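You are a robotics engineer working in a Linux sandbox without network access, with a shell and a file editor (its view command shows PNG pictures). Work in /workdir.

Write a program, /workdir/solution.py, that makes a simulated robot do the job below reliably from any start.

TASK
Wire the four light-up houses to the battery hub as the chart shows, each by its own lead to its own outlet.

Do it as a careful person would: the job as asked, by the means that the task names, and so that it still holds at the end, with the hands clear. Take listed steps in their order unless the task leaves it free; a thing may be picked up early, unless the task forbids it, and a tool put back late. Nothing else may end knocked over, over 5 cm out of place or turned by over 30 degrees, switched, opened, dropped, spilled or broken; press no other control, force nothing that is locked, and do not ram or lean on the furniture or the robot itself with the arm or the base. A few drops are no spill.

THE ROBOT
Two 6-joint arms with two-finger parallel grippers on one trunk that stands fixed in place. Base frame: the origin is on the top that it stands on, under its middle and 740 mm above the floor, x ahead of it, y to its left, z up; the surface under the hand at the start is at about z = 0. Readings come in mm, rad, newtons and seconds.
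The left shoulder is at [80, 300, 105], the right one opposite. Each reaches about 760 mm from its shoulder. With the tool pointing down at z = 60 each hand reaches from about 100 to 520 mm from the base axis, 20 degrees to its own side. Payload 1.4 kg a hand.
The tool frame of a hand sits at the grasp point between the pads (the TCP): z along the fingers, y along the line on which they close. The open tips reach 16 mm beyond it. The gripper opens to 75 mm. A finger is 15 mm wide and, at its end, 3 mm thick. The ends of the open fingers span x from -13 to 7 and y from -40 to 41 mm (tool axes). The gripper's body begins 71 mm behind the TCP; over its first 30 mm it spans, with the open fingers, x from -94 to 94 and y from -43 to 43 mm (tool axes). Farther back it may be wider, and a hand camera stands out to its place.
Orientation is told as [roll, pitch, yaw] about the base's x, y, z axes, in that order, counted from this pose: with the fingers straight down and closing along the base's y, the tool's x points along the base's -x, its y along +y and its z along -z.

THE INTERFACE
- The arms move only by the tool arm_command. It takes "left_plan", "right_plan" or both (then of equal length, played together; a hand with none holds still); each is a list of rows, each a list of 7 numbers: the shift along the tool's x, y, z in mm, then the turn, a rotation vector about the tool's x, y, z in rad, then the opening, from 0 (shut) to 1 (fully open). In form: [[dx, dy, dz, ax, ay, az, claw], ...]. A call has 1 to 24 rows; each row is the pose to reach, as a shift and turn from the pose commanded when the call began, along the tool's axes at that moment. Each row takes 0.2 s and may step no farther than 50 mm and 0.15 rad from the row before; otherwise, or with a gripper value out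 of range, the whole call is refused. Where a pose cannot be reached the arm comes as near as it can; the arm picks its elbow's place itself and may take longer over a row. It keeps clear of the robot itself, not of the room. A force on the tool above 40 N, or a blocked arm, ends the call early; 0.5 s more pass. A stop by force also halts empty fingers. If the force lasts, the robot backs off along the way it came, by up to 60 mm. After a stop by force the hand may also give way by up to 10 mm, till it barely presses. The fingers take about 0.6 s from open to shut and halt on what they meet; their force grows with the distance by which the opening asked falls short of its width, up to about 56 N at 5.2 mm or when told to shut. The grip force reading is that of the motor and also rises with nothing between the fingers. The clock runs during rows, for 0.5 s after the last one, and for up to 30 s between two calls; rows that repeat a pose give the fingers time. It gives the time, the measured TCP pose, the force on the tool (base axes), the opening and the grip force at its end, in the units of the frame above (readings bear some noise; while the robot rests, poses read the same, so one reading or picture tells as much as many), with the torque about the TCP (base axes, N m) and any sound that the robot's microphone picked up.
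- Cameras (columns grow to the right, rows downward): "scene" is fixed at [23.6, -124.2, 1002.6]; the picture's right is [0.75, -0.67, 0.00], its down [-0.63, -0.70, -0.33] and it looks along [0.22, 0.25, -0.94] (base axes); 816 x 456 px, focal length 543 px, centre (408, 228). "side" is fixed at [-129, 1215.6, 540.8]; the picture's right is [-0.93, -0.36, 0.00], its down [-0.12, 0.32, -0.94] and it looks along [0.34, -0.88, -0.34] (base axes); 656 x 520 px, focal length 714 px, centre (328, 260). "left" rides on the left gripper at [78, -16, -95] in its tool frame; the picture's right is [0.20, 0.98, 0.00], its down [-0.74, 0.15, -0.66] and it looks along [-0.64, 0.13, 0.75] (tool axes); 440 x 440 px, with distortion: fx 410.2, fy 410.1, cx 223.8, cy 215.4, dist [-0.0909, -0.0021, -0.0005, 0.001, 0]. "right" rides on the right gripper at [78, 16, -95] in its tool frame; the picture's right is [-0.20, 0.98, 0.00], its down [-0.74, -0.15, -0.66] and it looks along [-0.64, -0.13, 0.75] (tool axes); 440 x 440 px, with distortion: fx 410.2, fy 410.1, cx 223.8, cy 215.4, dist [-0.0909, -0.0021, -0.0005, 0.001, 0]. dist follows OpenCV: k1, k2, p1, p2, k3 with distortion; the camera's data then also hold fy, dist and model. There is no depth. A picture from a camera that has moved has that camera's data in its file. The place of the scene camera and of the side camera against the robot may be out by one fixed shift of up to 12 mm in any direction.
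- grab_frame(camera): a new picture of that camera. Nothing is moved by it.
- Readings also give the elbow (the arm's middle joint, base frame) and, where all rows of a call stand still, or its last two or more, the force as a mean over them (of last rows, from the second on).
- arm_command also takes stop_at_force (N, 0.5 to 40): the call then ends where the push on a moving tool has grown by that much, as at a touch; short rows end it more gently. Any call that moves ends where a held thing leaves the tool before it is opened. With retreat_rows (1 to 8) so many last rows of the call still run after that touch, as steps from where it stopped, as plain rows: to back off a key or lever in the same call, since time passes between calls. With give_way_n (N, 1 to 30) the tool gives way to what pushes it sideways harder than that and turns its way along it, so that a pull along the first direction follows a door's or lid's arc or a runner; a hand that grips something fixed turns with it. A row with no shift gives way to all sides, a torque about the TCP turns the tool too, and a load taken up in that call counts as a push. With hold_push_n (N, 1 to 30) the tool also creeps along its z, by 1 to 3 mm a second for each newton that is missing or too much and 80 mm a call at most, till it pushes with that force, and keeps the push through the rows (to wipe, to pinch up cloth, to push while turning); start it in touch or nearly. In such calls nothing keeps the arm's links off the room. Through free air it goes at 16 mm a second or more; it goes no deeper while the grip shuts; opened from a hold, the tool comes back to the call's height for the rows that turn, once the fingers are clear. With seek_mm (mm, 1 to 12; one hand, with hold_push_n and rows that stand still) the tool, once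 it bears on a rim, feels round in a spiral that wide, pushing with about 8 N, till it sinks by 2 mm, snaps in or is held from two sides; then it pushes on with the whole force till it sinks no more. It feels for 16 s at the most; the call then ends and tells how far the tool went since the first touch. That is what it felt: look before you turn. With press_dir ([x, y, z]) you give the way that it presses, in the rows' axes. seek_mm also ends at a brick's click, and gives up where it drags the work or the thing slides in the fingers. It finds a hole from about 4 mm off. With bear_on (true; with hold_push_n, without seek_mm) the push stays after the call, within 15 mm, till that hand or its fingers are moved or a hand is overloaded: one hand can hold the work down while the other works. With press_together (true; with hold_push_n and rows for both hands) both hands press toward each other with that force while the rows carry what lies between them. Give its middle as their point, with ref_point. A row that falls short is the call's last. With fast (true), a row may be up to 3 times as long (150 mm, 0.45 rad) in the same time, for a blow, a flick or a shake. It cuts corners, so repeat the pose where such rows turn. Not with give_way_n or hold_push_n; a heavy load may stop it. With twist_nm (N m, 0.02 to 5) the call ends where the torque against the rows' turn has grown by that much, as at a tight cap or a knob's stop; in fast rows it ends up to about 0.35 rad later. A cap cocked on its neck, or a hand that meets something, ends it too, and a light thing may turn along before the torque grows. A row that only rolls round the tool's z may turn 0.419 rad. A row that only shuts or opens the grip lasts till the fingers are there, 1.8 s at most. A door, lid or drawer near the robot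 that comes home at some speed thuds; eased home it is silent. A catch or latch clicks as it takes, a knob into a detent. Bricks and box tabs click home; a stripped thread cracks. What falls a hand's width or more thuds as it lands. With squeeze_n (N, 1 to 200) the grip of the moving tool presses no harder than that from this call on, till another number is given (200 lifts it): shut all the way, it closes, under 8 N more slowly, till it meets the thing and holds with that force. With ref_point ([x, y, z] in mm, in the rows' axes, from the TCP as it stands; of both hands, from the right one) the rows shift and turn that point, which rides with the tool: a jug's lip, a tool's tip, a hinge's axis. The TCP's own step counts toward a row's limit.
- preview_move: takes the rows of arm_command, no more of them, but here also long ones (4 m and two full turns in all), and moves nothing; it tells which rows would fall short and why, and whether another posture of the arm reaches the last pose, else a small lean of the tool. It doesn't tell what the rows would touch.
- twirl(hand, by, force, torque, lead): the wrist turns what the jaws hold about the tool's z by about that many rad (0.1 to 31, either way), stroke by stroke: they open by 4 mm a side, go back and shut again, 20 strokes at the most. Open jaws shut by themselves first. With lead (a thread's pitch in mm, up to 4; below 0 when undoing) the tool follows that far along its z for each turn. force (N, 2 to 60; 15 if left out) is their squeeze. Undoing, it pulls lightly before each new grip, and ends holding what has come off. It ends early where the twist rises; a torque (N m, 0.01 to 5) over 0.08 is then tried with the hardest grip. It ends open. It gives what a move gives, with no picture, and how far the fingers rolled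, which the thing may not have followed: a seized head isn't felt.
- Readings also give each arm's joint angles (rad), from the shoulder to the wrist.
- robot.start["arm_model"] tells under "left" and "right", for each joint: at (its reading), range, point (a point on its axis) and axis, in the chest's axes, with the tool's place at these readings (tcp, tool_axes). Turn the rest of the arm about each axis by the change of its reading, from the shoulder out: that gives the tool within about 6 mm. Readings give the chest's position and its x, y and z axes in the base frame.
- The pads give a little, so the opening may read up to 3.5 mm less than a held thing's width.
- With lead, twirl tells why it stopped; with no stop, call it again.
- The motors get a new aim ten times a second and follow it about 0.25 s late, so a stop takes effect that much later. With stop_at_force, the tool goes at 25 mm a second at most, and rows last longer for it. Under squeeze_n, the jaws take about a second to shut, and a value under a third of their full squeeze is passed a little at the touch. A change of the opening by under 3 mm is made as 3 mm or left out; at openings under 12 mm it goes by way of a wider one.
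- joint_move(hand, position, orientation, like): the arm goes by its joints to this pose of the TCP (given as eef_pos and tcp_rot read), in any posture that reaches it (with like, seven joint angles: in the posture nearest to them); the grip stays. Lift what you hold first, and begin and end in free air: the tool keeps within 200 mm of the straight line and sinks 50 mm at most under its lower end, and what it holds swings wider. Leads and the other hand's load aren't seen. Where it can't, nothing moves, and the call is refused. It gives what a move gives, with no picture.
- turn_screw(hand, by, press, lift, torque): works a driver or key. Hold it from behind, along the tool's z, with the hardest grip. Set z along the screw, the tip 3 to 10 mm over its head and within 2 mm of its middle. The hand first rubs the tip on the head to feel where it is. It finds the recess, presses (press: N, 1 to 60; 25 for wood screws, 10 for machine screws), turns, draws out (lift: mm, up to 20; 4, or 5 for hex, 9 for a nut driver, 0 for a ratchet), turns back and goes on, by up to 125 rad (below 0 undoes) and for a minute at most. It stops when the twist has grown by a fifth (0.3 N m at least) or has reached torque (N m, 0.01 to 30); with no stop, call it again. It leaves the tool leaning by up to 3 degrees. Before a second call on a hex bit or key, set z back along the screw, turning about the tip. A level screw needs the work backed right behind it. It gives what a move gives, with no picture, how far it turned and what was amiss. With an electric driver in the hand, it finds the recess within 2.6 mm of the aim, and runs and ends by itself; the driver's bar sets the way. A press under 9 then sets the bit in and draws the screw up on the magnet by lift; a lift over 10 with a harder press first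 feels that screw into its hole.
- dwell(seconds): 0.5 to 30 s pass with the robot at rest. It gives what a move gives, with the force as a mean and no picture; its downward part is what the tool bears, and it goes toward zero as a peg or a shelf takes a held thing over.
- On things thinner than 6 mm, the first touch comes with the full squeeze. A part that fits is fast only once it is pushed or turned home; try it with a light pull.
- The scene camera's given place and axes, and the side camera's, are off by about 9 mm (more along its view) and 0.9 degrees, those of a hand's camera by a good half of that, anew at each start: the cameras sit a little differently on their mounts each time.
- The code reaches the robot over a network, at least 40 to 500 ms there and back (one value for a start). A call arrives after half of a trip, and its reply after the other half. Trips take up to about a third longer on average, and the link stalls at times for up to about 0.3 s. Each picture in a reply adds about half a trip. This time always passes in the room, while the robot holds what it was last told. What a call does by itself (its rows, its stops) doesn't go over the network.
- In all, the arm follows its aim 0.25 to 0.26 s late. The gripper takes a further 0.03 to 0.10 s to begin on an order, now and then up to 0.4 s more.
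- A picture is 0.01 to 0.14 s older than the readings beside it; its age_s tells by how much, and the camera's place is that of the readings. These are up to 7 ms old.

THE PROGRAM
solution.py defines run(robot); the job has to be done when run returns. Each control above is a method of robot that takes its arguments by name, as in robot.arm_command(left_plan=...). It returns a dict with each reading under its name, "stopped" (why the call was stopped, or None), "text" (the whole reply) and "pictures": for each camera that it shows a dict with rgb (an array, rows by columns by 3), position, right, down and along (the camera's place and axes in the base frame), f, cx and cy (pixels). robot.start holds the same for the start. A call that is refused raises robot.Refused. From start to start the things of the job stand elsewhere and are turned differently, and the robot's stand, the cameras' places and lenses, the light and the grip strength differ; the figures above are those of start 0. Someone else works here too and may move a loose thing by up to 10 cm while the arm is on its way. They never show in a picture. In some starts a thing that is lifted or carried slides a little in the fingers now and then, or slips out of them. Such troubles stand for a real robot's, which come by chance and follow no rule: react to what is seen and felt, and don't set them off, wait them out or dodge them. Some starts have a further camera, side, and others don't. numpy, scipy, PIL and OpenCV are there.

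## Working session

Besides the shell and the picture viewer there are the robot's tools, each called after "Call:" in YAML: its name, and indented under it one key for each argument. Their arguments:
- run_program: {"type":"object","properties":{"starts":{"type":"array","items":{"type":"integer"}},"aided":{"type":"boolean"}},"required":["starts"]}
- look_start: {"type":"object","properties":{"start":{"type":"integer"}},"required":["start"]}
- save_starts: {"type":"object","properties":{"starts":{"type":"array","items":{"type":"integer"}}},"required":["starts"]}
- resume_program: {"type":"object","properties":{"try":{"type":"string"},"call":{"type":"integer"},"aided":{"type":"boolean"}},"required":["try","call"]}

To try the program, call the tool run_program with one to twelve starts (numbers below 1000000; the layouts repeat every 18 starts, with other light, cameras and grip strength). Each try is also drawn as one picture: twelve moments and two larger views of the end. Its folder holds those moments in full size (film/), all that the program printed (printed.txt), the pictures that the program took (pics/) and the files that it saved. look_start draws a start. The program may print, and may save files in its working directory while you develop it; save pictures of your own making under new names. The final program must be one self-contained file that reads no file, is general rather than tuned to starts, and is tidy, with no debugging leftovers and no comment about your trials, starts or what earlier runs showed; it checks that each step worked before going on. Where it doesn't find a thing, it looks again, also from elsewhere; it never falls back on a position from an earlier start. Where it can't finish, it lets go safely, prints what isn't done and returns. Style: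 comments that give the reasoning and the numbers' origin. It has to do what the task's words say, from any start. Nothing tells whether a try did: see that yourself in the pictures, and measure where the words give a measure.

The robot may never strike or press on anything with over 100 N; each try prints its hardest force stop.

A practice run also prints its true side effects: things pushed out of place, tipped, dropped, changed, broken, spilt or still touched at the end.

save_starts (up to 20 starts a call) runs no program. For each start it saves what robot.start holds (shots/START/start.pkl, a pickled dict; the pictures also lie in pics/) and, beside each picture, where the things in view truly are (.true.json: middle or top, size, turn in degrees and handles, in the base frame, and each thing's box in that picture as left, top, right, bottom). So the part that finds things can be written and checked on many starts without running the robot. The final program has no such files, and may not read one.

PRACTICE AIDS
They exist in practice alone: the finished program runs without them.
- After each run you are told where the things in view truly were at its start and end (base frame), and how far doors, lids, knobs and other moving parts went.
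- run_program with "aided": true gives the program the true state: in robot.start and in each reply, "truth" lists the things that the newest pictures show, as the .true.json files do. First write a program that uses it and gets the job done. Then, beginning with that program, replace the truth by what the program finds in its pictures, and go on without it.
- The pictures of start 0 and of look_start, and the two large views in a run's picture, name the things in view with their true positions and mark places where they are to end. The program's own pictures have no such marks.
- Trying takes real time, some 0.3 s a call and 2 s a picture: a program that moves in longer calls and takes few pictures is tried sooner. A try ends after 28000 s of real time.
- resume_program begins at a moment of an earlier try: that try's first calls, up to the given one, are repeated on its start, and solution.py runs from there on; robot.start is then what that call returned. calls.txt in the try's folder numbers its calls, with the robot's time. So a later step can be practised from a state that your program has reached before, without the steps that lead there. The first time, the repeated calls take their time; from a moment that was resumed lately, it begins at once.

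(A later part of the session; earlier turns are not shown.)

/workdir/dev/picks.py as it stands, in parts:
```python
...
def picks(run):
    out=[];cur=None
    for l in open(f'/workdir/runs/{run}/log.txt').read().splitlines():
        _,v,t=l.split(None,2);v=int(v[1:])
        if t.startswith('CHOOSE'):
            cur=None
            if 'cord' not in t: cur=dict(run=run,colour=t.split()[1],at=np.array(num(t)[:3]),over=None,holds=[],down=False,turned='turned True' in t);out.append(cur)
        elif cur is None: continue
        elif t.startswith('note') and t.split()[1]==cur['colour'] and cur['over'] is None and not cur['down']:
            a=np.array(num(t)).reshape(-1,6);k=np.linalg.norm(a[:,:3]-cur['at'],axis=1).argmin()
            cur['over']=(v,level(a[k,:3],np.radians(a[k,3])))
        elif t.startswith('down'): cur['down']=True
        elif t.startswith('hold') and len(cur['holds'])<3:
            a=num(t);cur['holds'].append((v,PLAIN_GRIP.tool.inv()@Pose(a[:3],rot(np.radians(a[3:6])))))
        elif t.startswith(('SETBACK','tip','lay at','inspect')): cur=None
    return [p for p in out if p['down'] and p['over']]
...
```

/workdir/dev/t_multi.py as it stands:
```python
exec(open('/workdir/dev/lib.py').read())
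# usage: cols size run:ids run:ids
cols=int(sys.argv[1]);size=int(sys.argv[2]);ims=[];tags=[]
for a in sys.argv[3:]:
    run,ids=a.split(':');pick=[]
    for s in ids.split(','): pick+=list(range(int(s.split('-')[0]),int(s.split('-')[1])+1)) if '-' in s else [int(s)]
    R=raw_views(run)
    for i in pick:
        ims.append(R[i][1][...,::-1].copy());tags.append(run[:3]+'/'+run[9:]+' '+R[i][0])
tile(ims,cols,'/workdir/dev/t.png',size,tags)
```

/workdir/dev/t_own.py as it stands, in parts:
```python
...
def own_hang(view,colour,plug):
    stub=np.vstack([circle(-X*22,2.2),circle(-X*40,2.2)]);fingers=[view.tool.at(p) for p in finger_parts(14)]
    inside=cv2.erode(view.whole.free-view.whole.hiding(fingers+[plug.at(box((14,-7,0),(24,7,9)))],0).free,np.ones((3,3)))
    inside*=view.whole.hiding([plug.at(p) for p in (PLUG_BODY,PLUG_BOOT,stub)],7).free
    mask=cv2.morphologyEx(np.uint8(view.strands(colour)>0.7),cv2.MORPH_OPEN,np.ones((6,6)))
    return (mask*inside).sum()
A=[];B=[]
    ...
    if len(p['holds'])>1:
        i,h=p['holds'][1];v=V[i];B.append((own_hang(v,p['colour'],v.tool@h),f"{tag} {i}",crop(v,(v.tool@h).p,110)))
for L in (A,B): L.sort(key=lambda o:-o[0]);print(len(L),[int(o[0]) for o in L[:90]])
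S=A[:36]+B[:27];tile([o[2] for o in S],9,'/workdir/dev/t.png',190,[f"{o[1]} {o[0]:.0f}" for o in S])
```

View /workdir/dev/t.png

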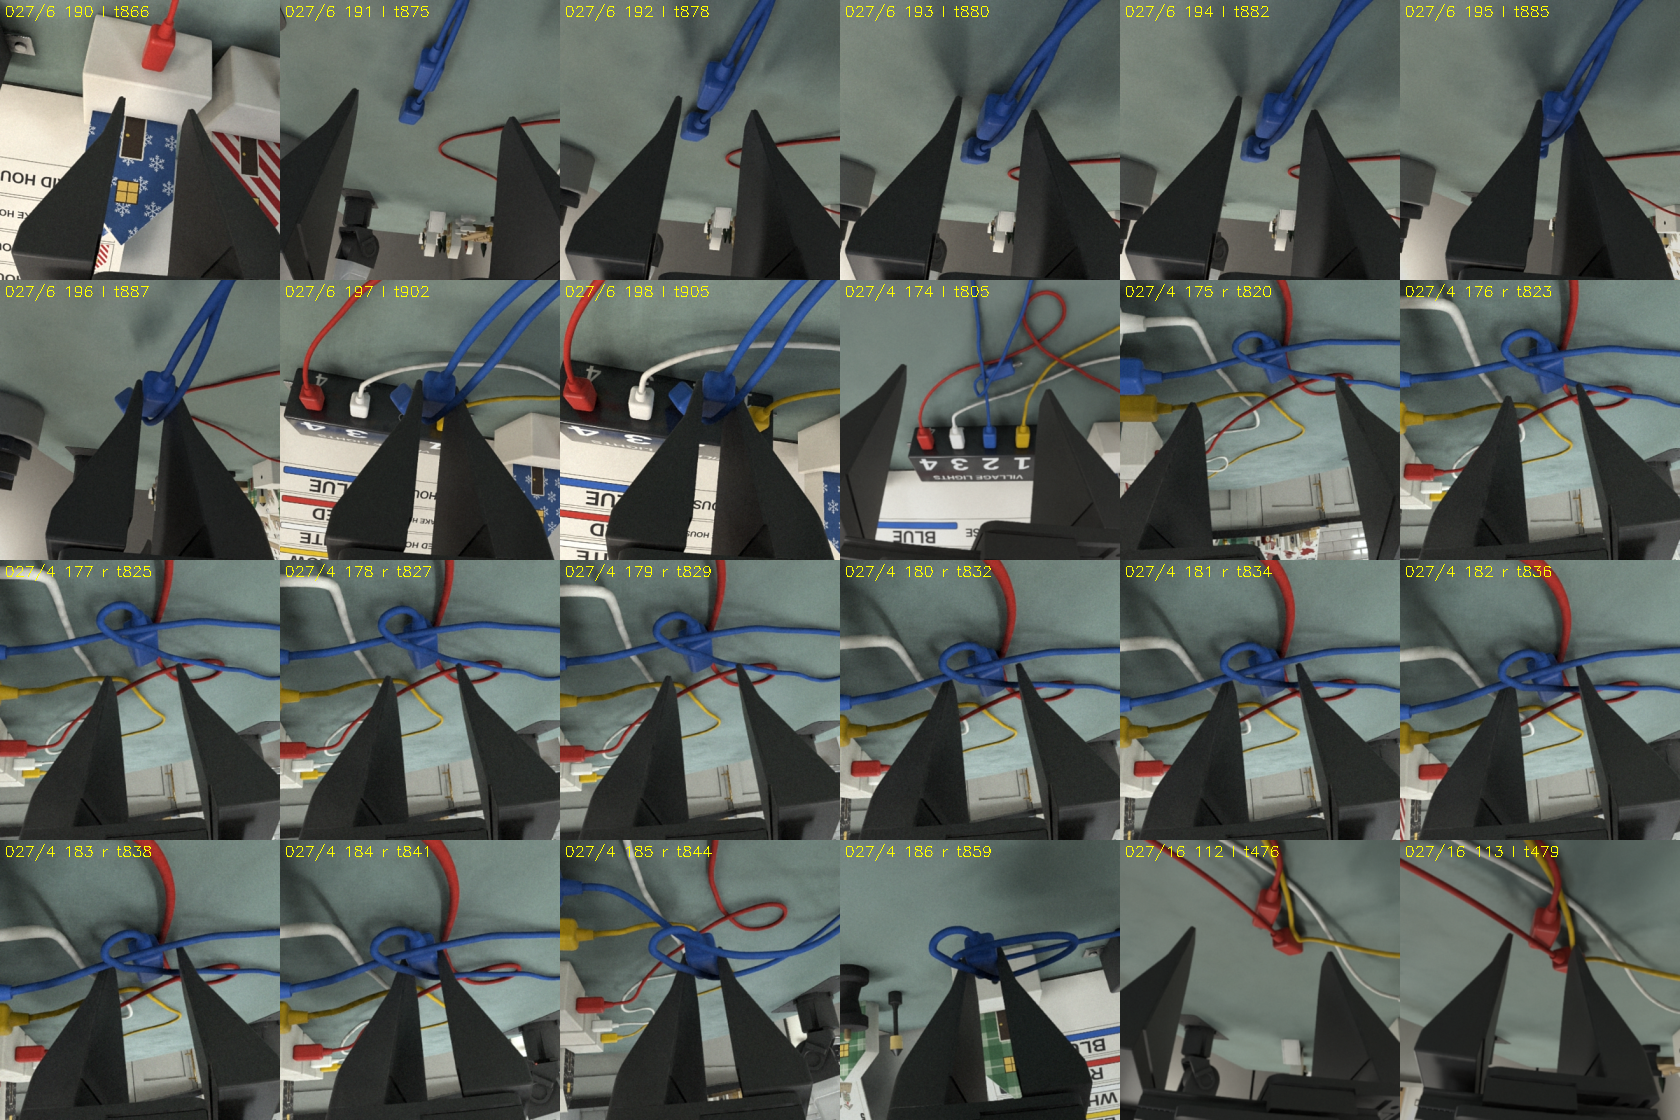

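```bash
cd /workdir && sed -i 's/        _,v,t=l.split(None,2);v=int(v\[1:\])/        if not re.match(r" *\\d+ v\\d",l): continue\n        _,v,t=l.split(None,2);v=int(v[1:])/' dev/picks.py && python3 dev/t_own.py
```

```text
362 [155, 96, 94, 87, 79, 74, 71, 68, 60, 54, 47, 34, 34, 33, 29, 24, 21, 18, 15, 15, 14, 13, 11, 9, 8, 8, 4, 2, 2, 0, 0, 0, 0, 0, 0, 0, 0, 0, 0, 0, 0, 0, 0, 0, 0, 0, 0, 0, 0, 0, 0, 0, 0, 0, 0, 0, 0, 0, 0, 0, 0, 0, 0, 0, 0, 0, 0, 0, 0, 0, 0, 0, 0, 0, 0, 0, 0, 0, 0, 0, 0, 0, 0, 0, 0, 0, 0, 0, 0, 0]
348 [1056, 689, 663, 656, 637, 618, 614, 596, 589, 570, 564, 519, 509, 506, 489, 483, 454, 448, 435, 430, 395, 392, 387, 383, 381, 380, 380, 357, 357, 350, 313, 306, 297, 295, 294, 294, 288, 285, 277, 272, 272, 266, 258, 242, 233, 230, 213, 206, 201, 182, 171, 171, 148, 145, 139, 136, 135, 125, 119, 117, 107, 105, 101, 98, 93, 87, 86, 83, 70, 70, 69, 60, 52, 52, 48, 46, 45, 45, 44, 40, 39, 33, 33, 32, 31, 31, 28, 26, 24, 24]
```

View /workdir/dev/t.png

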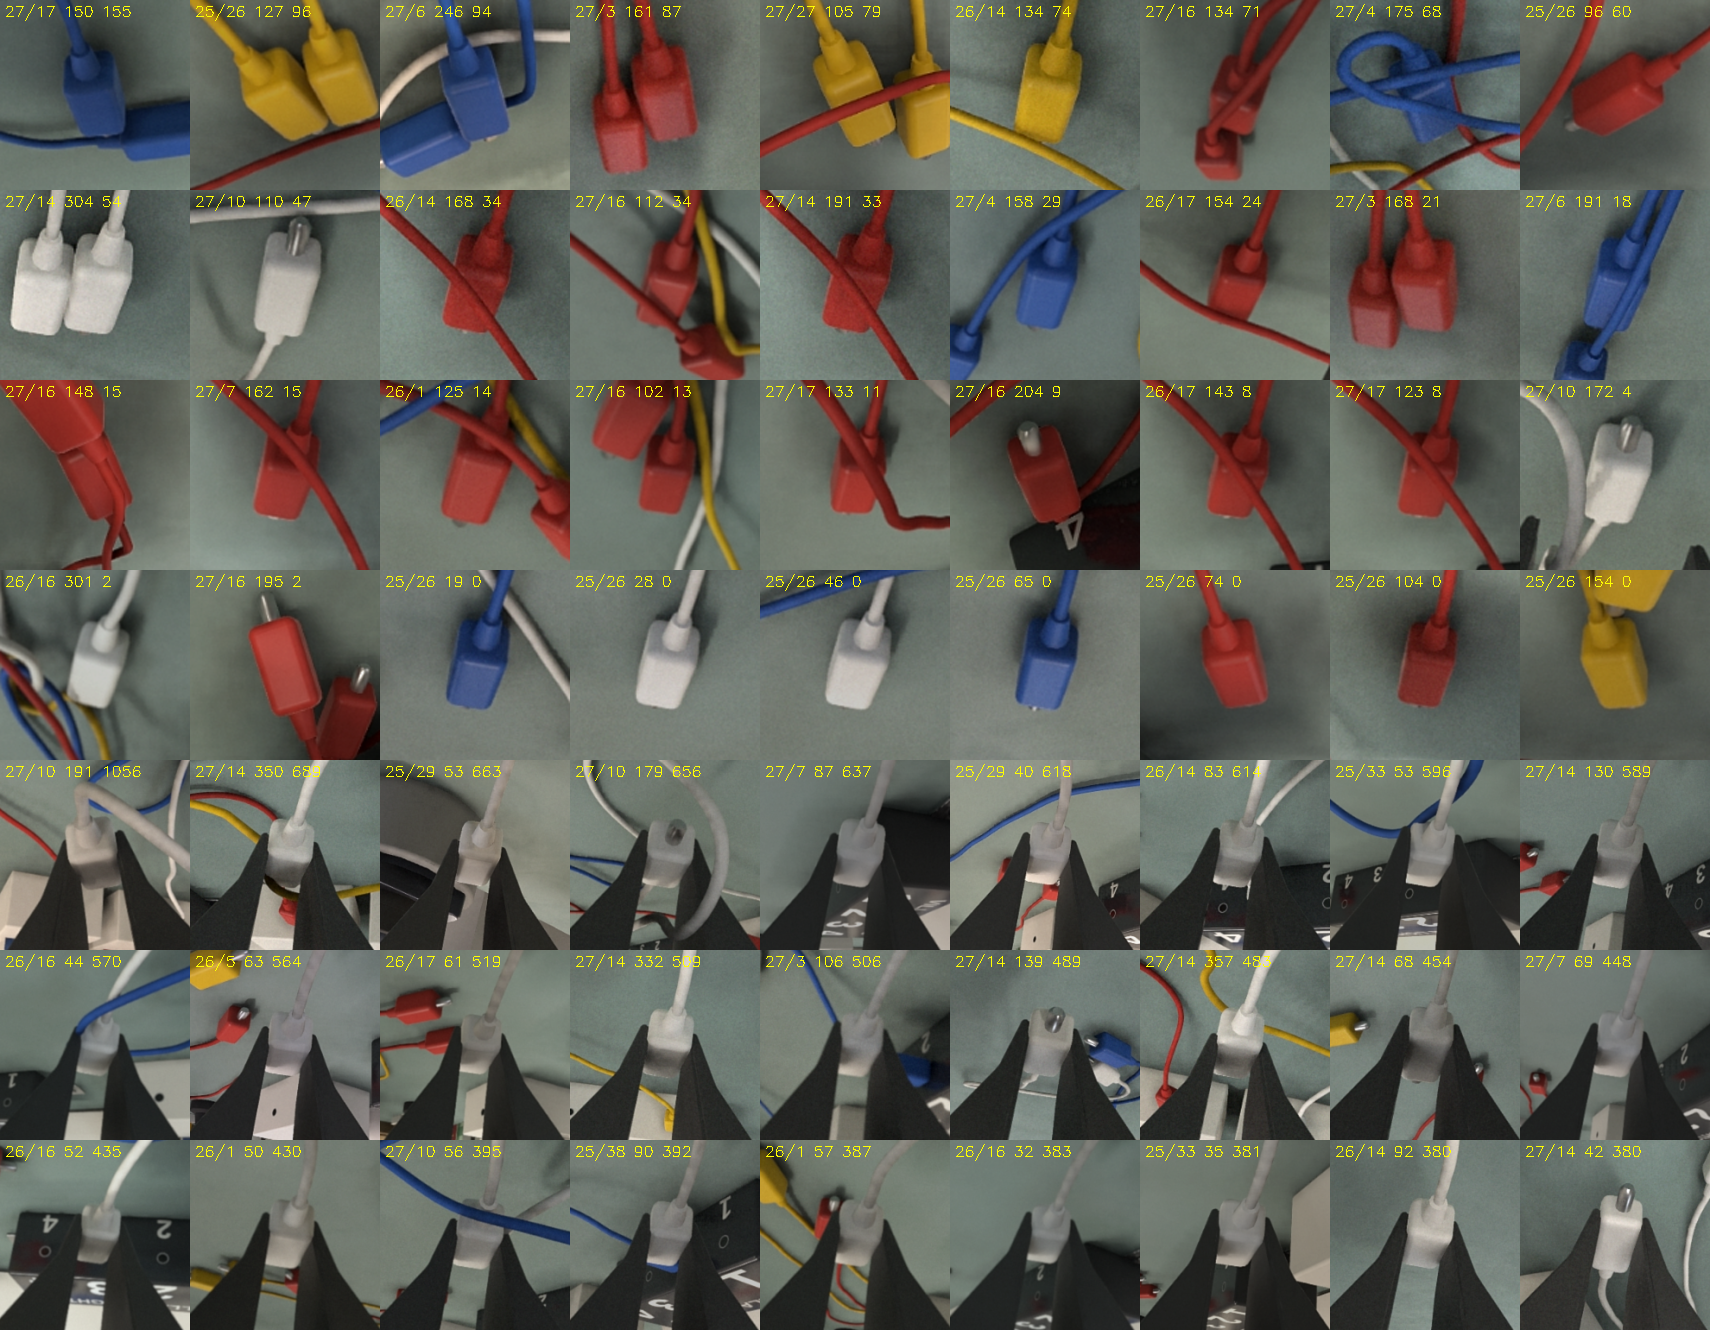

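```bash
cd /workdir && python3 - <<'E'
s=open('dev/t_own.py').read()
s=s.replace("B.append((own_hang(v,p['colour'],v.tool@h)","B.append((own_hang(v,p['colour'],v.tool@h)*(p['colour']!='white')").replace("S=A[:36]+B[:27]","S=B[:27]")
open('dev/t_own.py','w').write(s)
E
python3 dev/t_own.py | tail -1
```

```text
348 [285, 272, 213, 171, 139, 136, 125, 107, 98, 83, 70, 69, 60, 52, 46, 45, 45, 40, 39, 33, 32, 31, 28, 26, 24, 24, 23, 23, 22, 21, 20, 18, 17, 17, 17, 16, 12, 11, 11, 9, 9, 8, 8, 3, 3, 1, 1, 1, 0, 0, 0, 0, 0, 0, 0, 0, 0, 0, 0, 0, 0, 0, 0, 0, 0, 0, 0, 0, 0, 0, 0, 0, 0, 0, 0, 0, 0, 0, 0, 0, 0, 0, 0, 0, 0, 0, 0, 0, 0, 0]
```

View /workdir/dev/t.png

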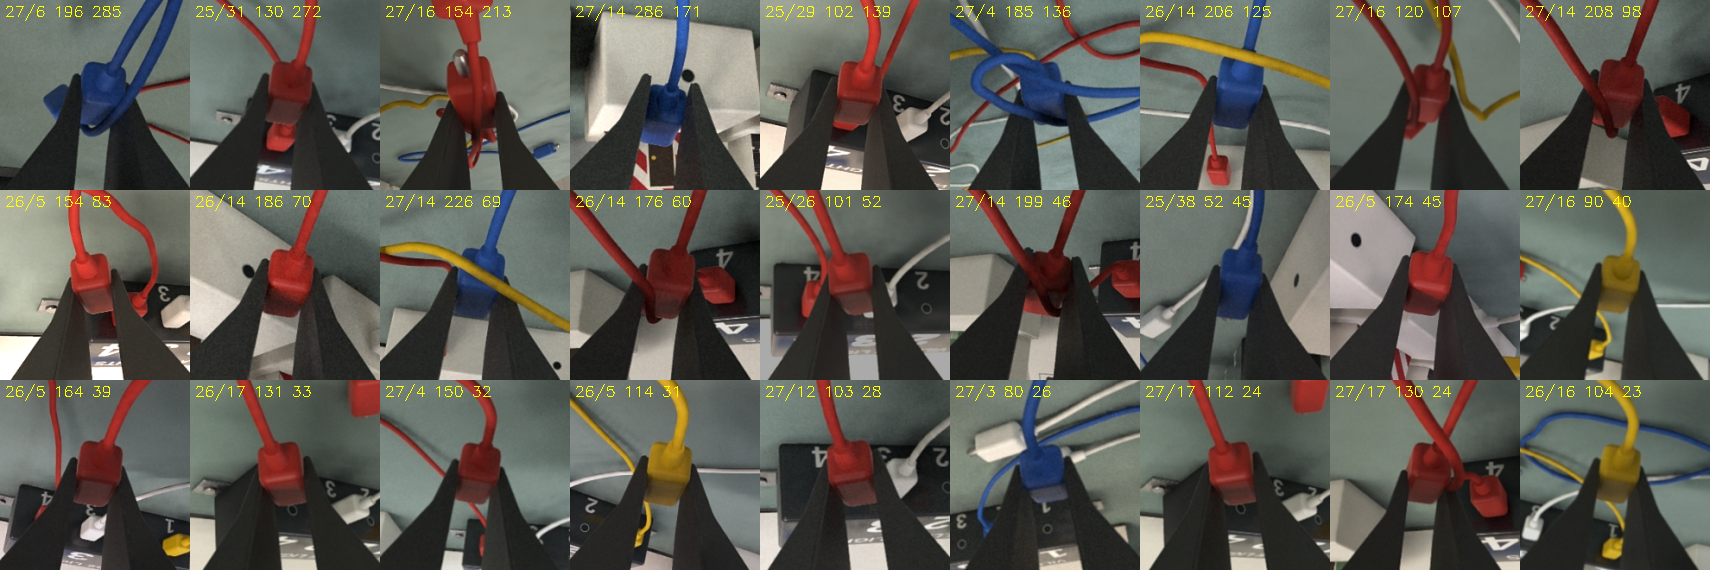

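```bash
cd /workdir && awk '$1>=971 && $1<=1065' runs/027_start10/log.txt | grep -v -e fit -e sight | cut -c1-120; python3 dev/t_multi.py 6 280 027_start10:243,249,250,254,255,257,259,260,263,265,266,267
```

```text
  971 v242   inspect yellow its house [0.8  0.4 -0.3] [1.4 -0.1 -0. ] support 0.98 101 inside 1.0
  971 v242 NOTE orders [('b', 0.0)]
  971 v242 CHOOSE blue [77. 105.   9] -126 left tilt 0.5 turned False lean -0.15 open 26 outlet 2 4.2
  978 v242   travel left 2 legs to [92. 122.  66] miss [-1.9  0.6 -0.9]
  978 v243    note blue [[79,101,13], -128, 0.96, 81), [151,135,13], 5, 0.62, 39)]
  981 v244    down 19 0 miss [-1.5 -1.3  0.7] [-0.4  0.4 -0.4]
  982 v245    down 0 0 miss [0.2 1.4 0.5] [0.2 0.  0.3]
  984 v246     hold [-2.3 -0.1  1.5] [-0.5  0.9 -0.1] w 14.1 known 0.45 best 0.88 104
  986 v247     hold [-1.   0.1  1. ] [-0.4 -0.7 -0.7] w 14.1 known 0.83 best 0.88 103
 1000 v247   travel left 3 legs to [291.  18.  70] miss [1.5 -1.2  2.1]
 1000 v248     hold [-0.3  0.1  0.5] [-0.8 -2.6 -0.8] w 14.1 known 0.94 best 0.96 104
 1002 v249    tip [-41.7  -5.   11. ] [0.3 -0.2 -0.6]
 1004 v250    tip [-19.6  -2.8   0.2] [-0.1  0.1 -0.6]
 1006 v251    tip [-8.2 -0.7 -1. ] [0.2  0.7 -0.6]
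 1007 v252    tip [-7.3 -0.2 -3.3] [0.1  0.5 -0.5]
 1008 v253    tip [-7.8  0.6 -2.6] [0.2  0.7 -0.2]
 1010 v254    tip [-5.   0.1  0.5] [0.1 -0.  -0. ]
 1014 v255    tip [3.6 -0.1  0.1] [0.5  0.4 -0.8]
 1017 v255    pushed 30
 1017 v256    tip [5.9 -0.1  0.1] [0.4  0.4 -0.6]
 1020 v256    pushed 36
 1020 v257    tip [6.1 -0.1  0.1] [0.4  0.5 -0.9]
 1022 v257    pushed 42
 1022 v258    tip [6.1 -0.2  0.1] [0.1  0.3 -0.6]
 1027 v259   inspect blue outlet 2 [-4.   0.1  0.9] [-0.8 -2.  -0.8] support 0.94 109 inside 1.0
 1027 v259 SETBACK the blue plug is not home in outlet 2
 1029 v259   travel left 1 legs to [374.  18.  87] miss [-0.2  1.2 -3.6]
 1029 v260   inspect blue outlet 2 [-4.1  0.2  0.1] [-1.3  2.6 -0.7] support 0.9 96 inside 1.0
 1031 v261   inspect blue outlet 2 [-4.   0.2  0.4] [-0.9  1.3 -0.8] support 0.86 107 inside 0.99
 1031 v261    down 19 0 miss [0.9 0.3 0.4] [0.4 -0.3  0.2]
 1033 v262   inspect blue outlet 2 [-4.4  0.2  0.8] [0.1  0.3 -0.8] support 0.99 110 inside 0.95
 1033 v262    down 0 0 miss [-0.1  1.7 -3.2] [1.1 -0.6  0.1]
 1034 v263   inspect blue outlet 2 [-4.3  0.   0.9] [0.1  1.  -0.5] support 1.0 109 inside 0.89
 1034 v263    down 0 0 miss [-0.6  2.2 -0.4] [1.2 0.  0.2]
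 1037 v264     hold [-1.9 -0.1  0.2] [0.1  0.6 -0.1] w 14.1 known 0.96 best 0.96 106
 1037 v265    tip [4.  -0.3  0.6] [-0.6  1.2 -0.9]
 1040 v265    pushed 30
 1040 v266    tip [7.8 -0.2  0.6] [-0.4  0.4  0. ]
 1045 v267   inspect blue outlet 2 [-1.   0.1  0.9] [-0.1  0.7 -0.2] support 1.0 103 inside 1.0
 1045 v267 CHOOSE blue [151. 135.  13] 5 left tilt 0.3 turned False lean 0 open 34 None 4.9
 1050 v267   travel left 2 legs to [132. 133.  69] miss [-0.9  2.9  2.6]
 1050 v268    note blue [[159,135,13], -11, 0.95, 88)]
 1050 v268 SETBACK the blue plug needs another grip
 1050 v268 CHOOSE blue [159. 135.  13] -11 left tilt 0.1 turned False lean 0 open 34 None 5.1
 1052 v268   travel left 1 legs to [142. 134.  67] miss [2.1 -0.1 -1.6]
 1052 v269    note blue [[159,137,12], -13, 0.83, 104)]
 1055 v270    down 19 0 miss [-2.5  1.8  6.3] [-12.   11.3   3.6]
 1058 v271    down 19 0 miss [-0.5  0.8 -0.7] [0.1 -4.8 -1.2]
 1060 v272    down 0 0 miss [-2.8  0.1  1.3] [0.2 -1.5 -1.1]
 1061 v273    down 0 0 miss [-1.6 -0.3  0.9] [-0.   0.3 -0.2]
 1063 v274     hold [-0.3 -0.1 -1.1] [-1.3 -23.   -0.7] w 14.4 known 0.22 best 0.95 117
 1065 v275     hold [0.3 -0.1 -1.3] [-1.2 -23.4  -0.4] w 14.1 known 0.99 best 0.99 115
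 1065 v275   lay at [220.  -120.     7.5] -17
```

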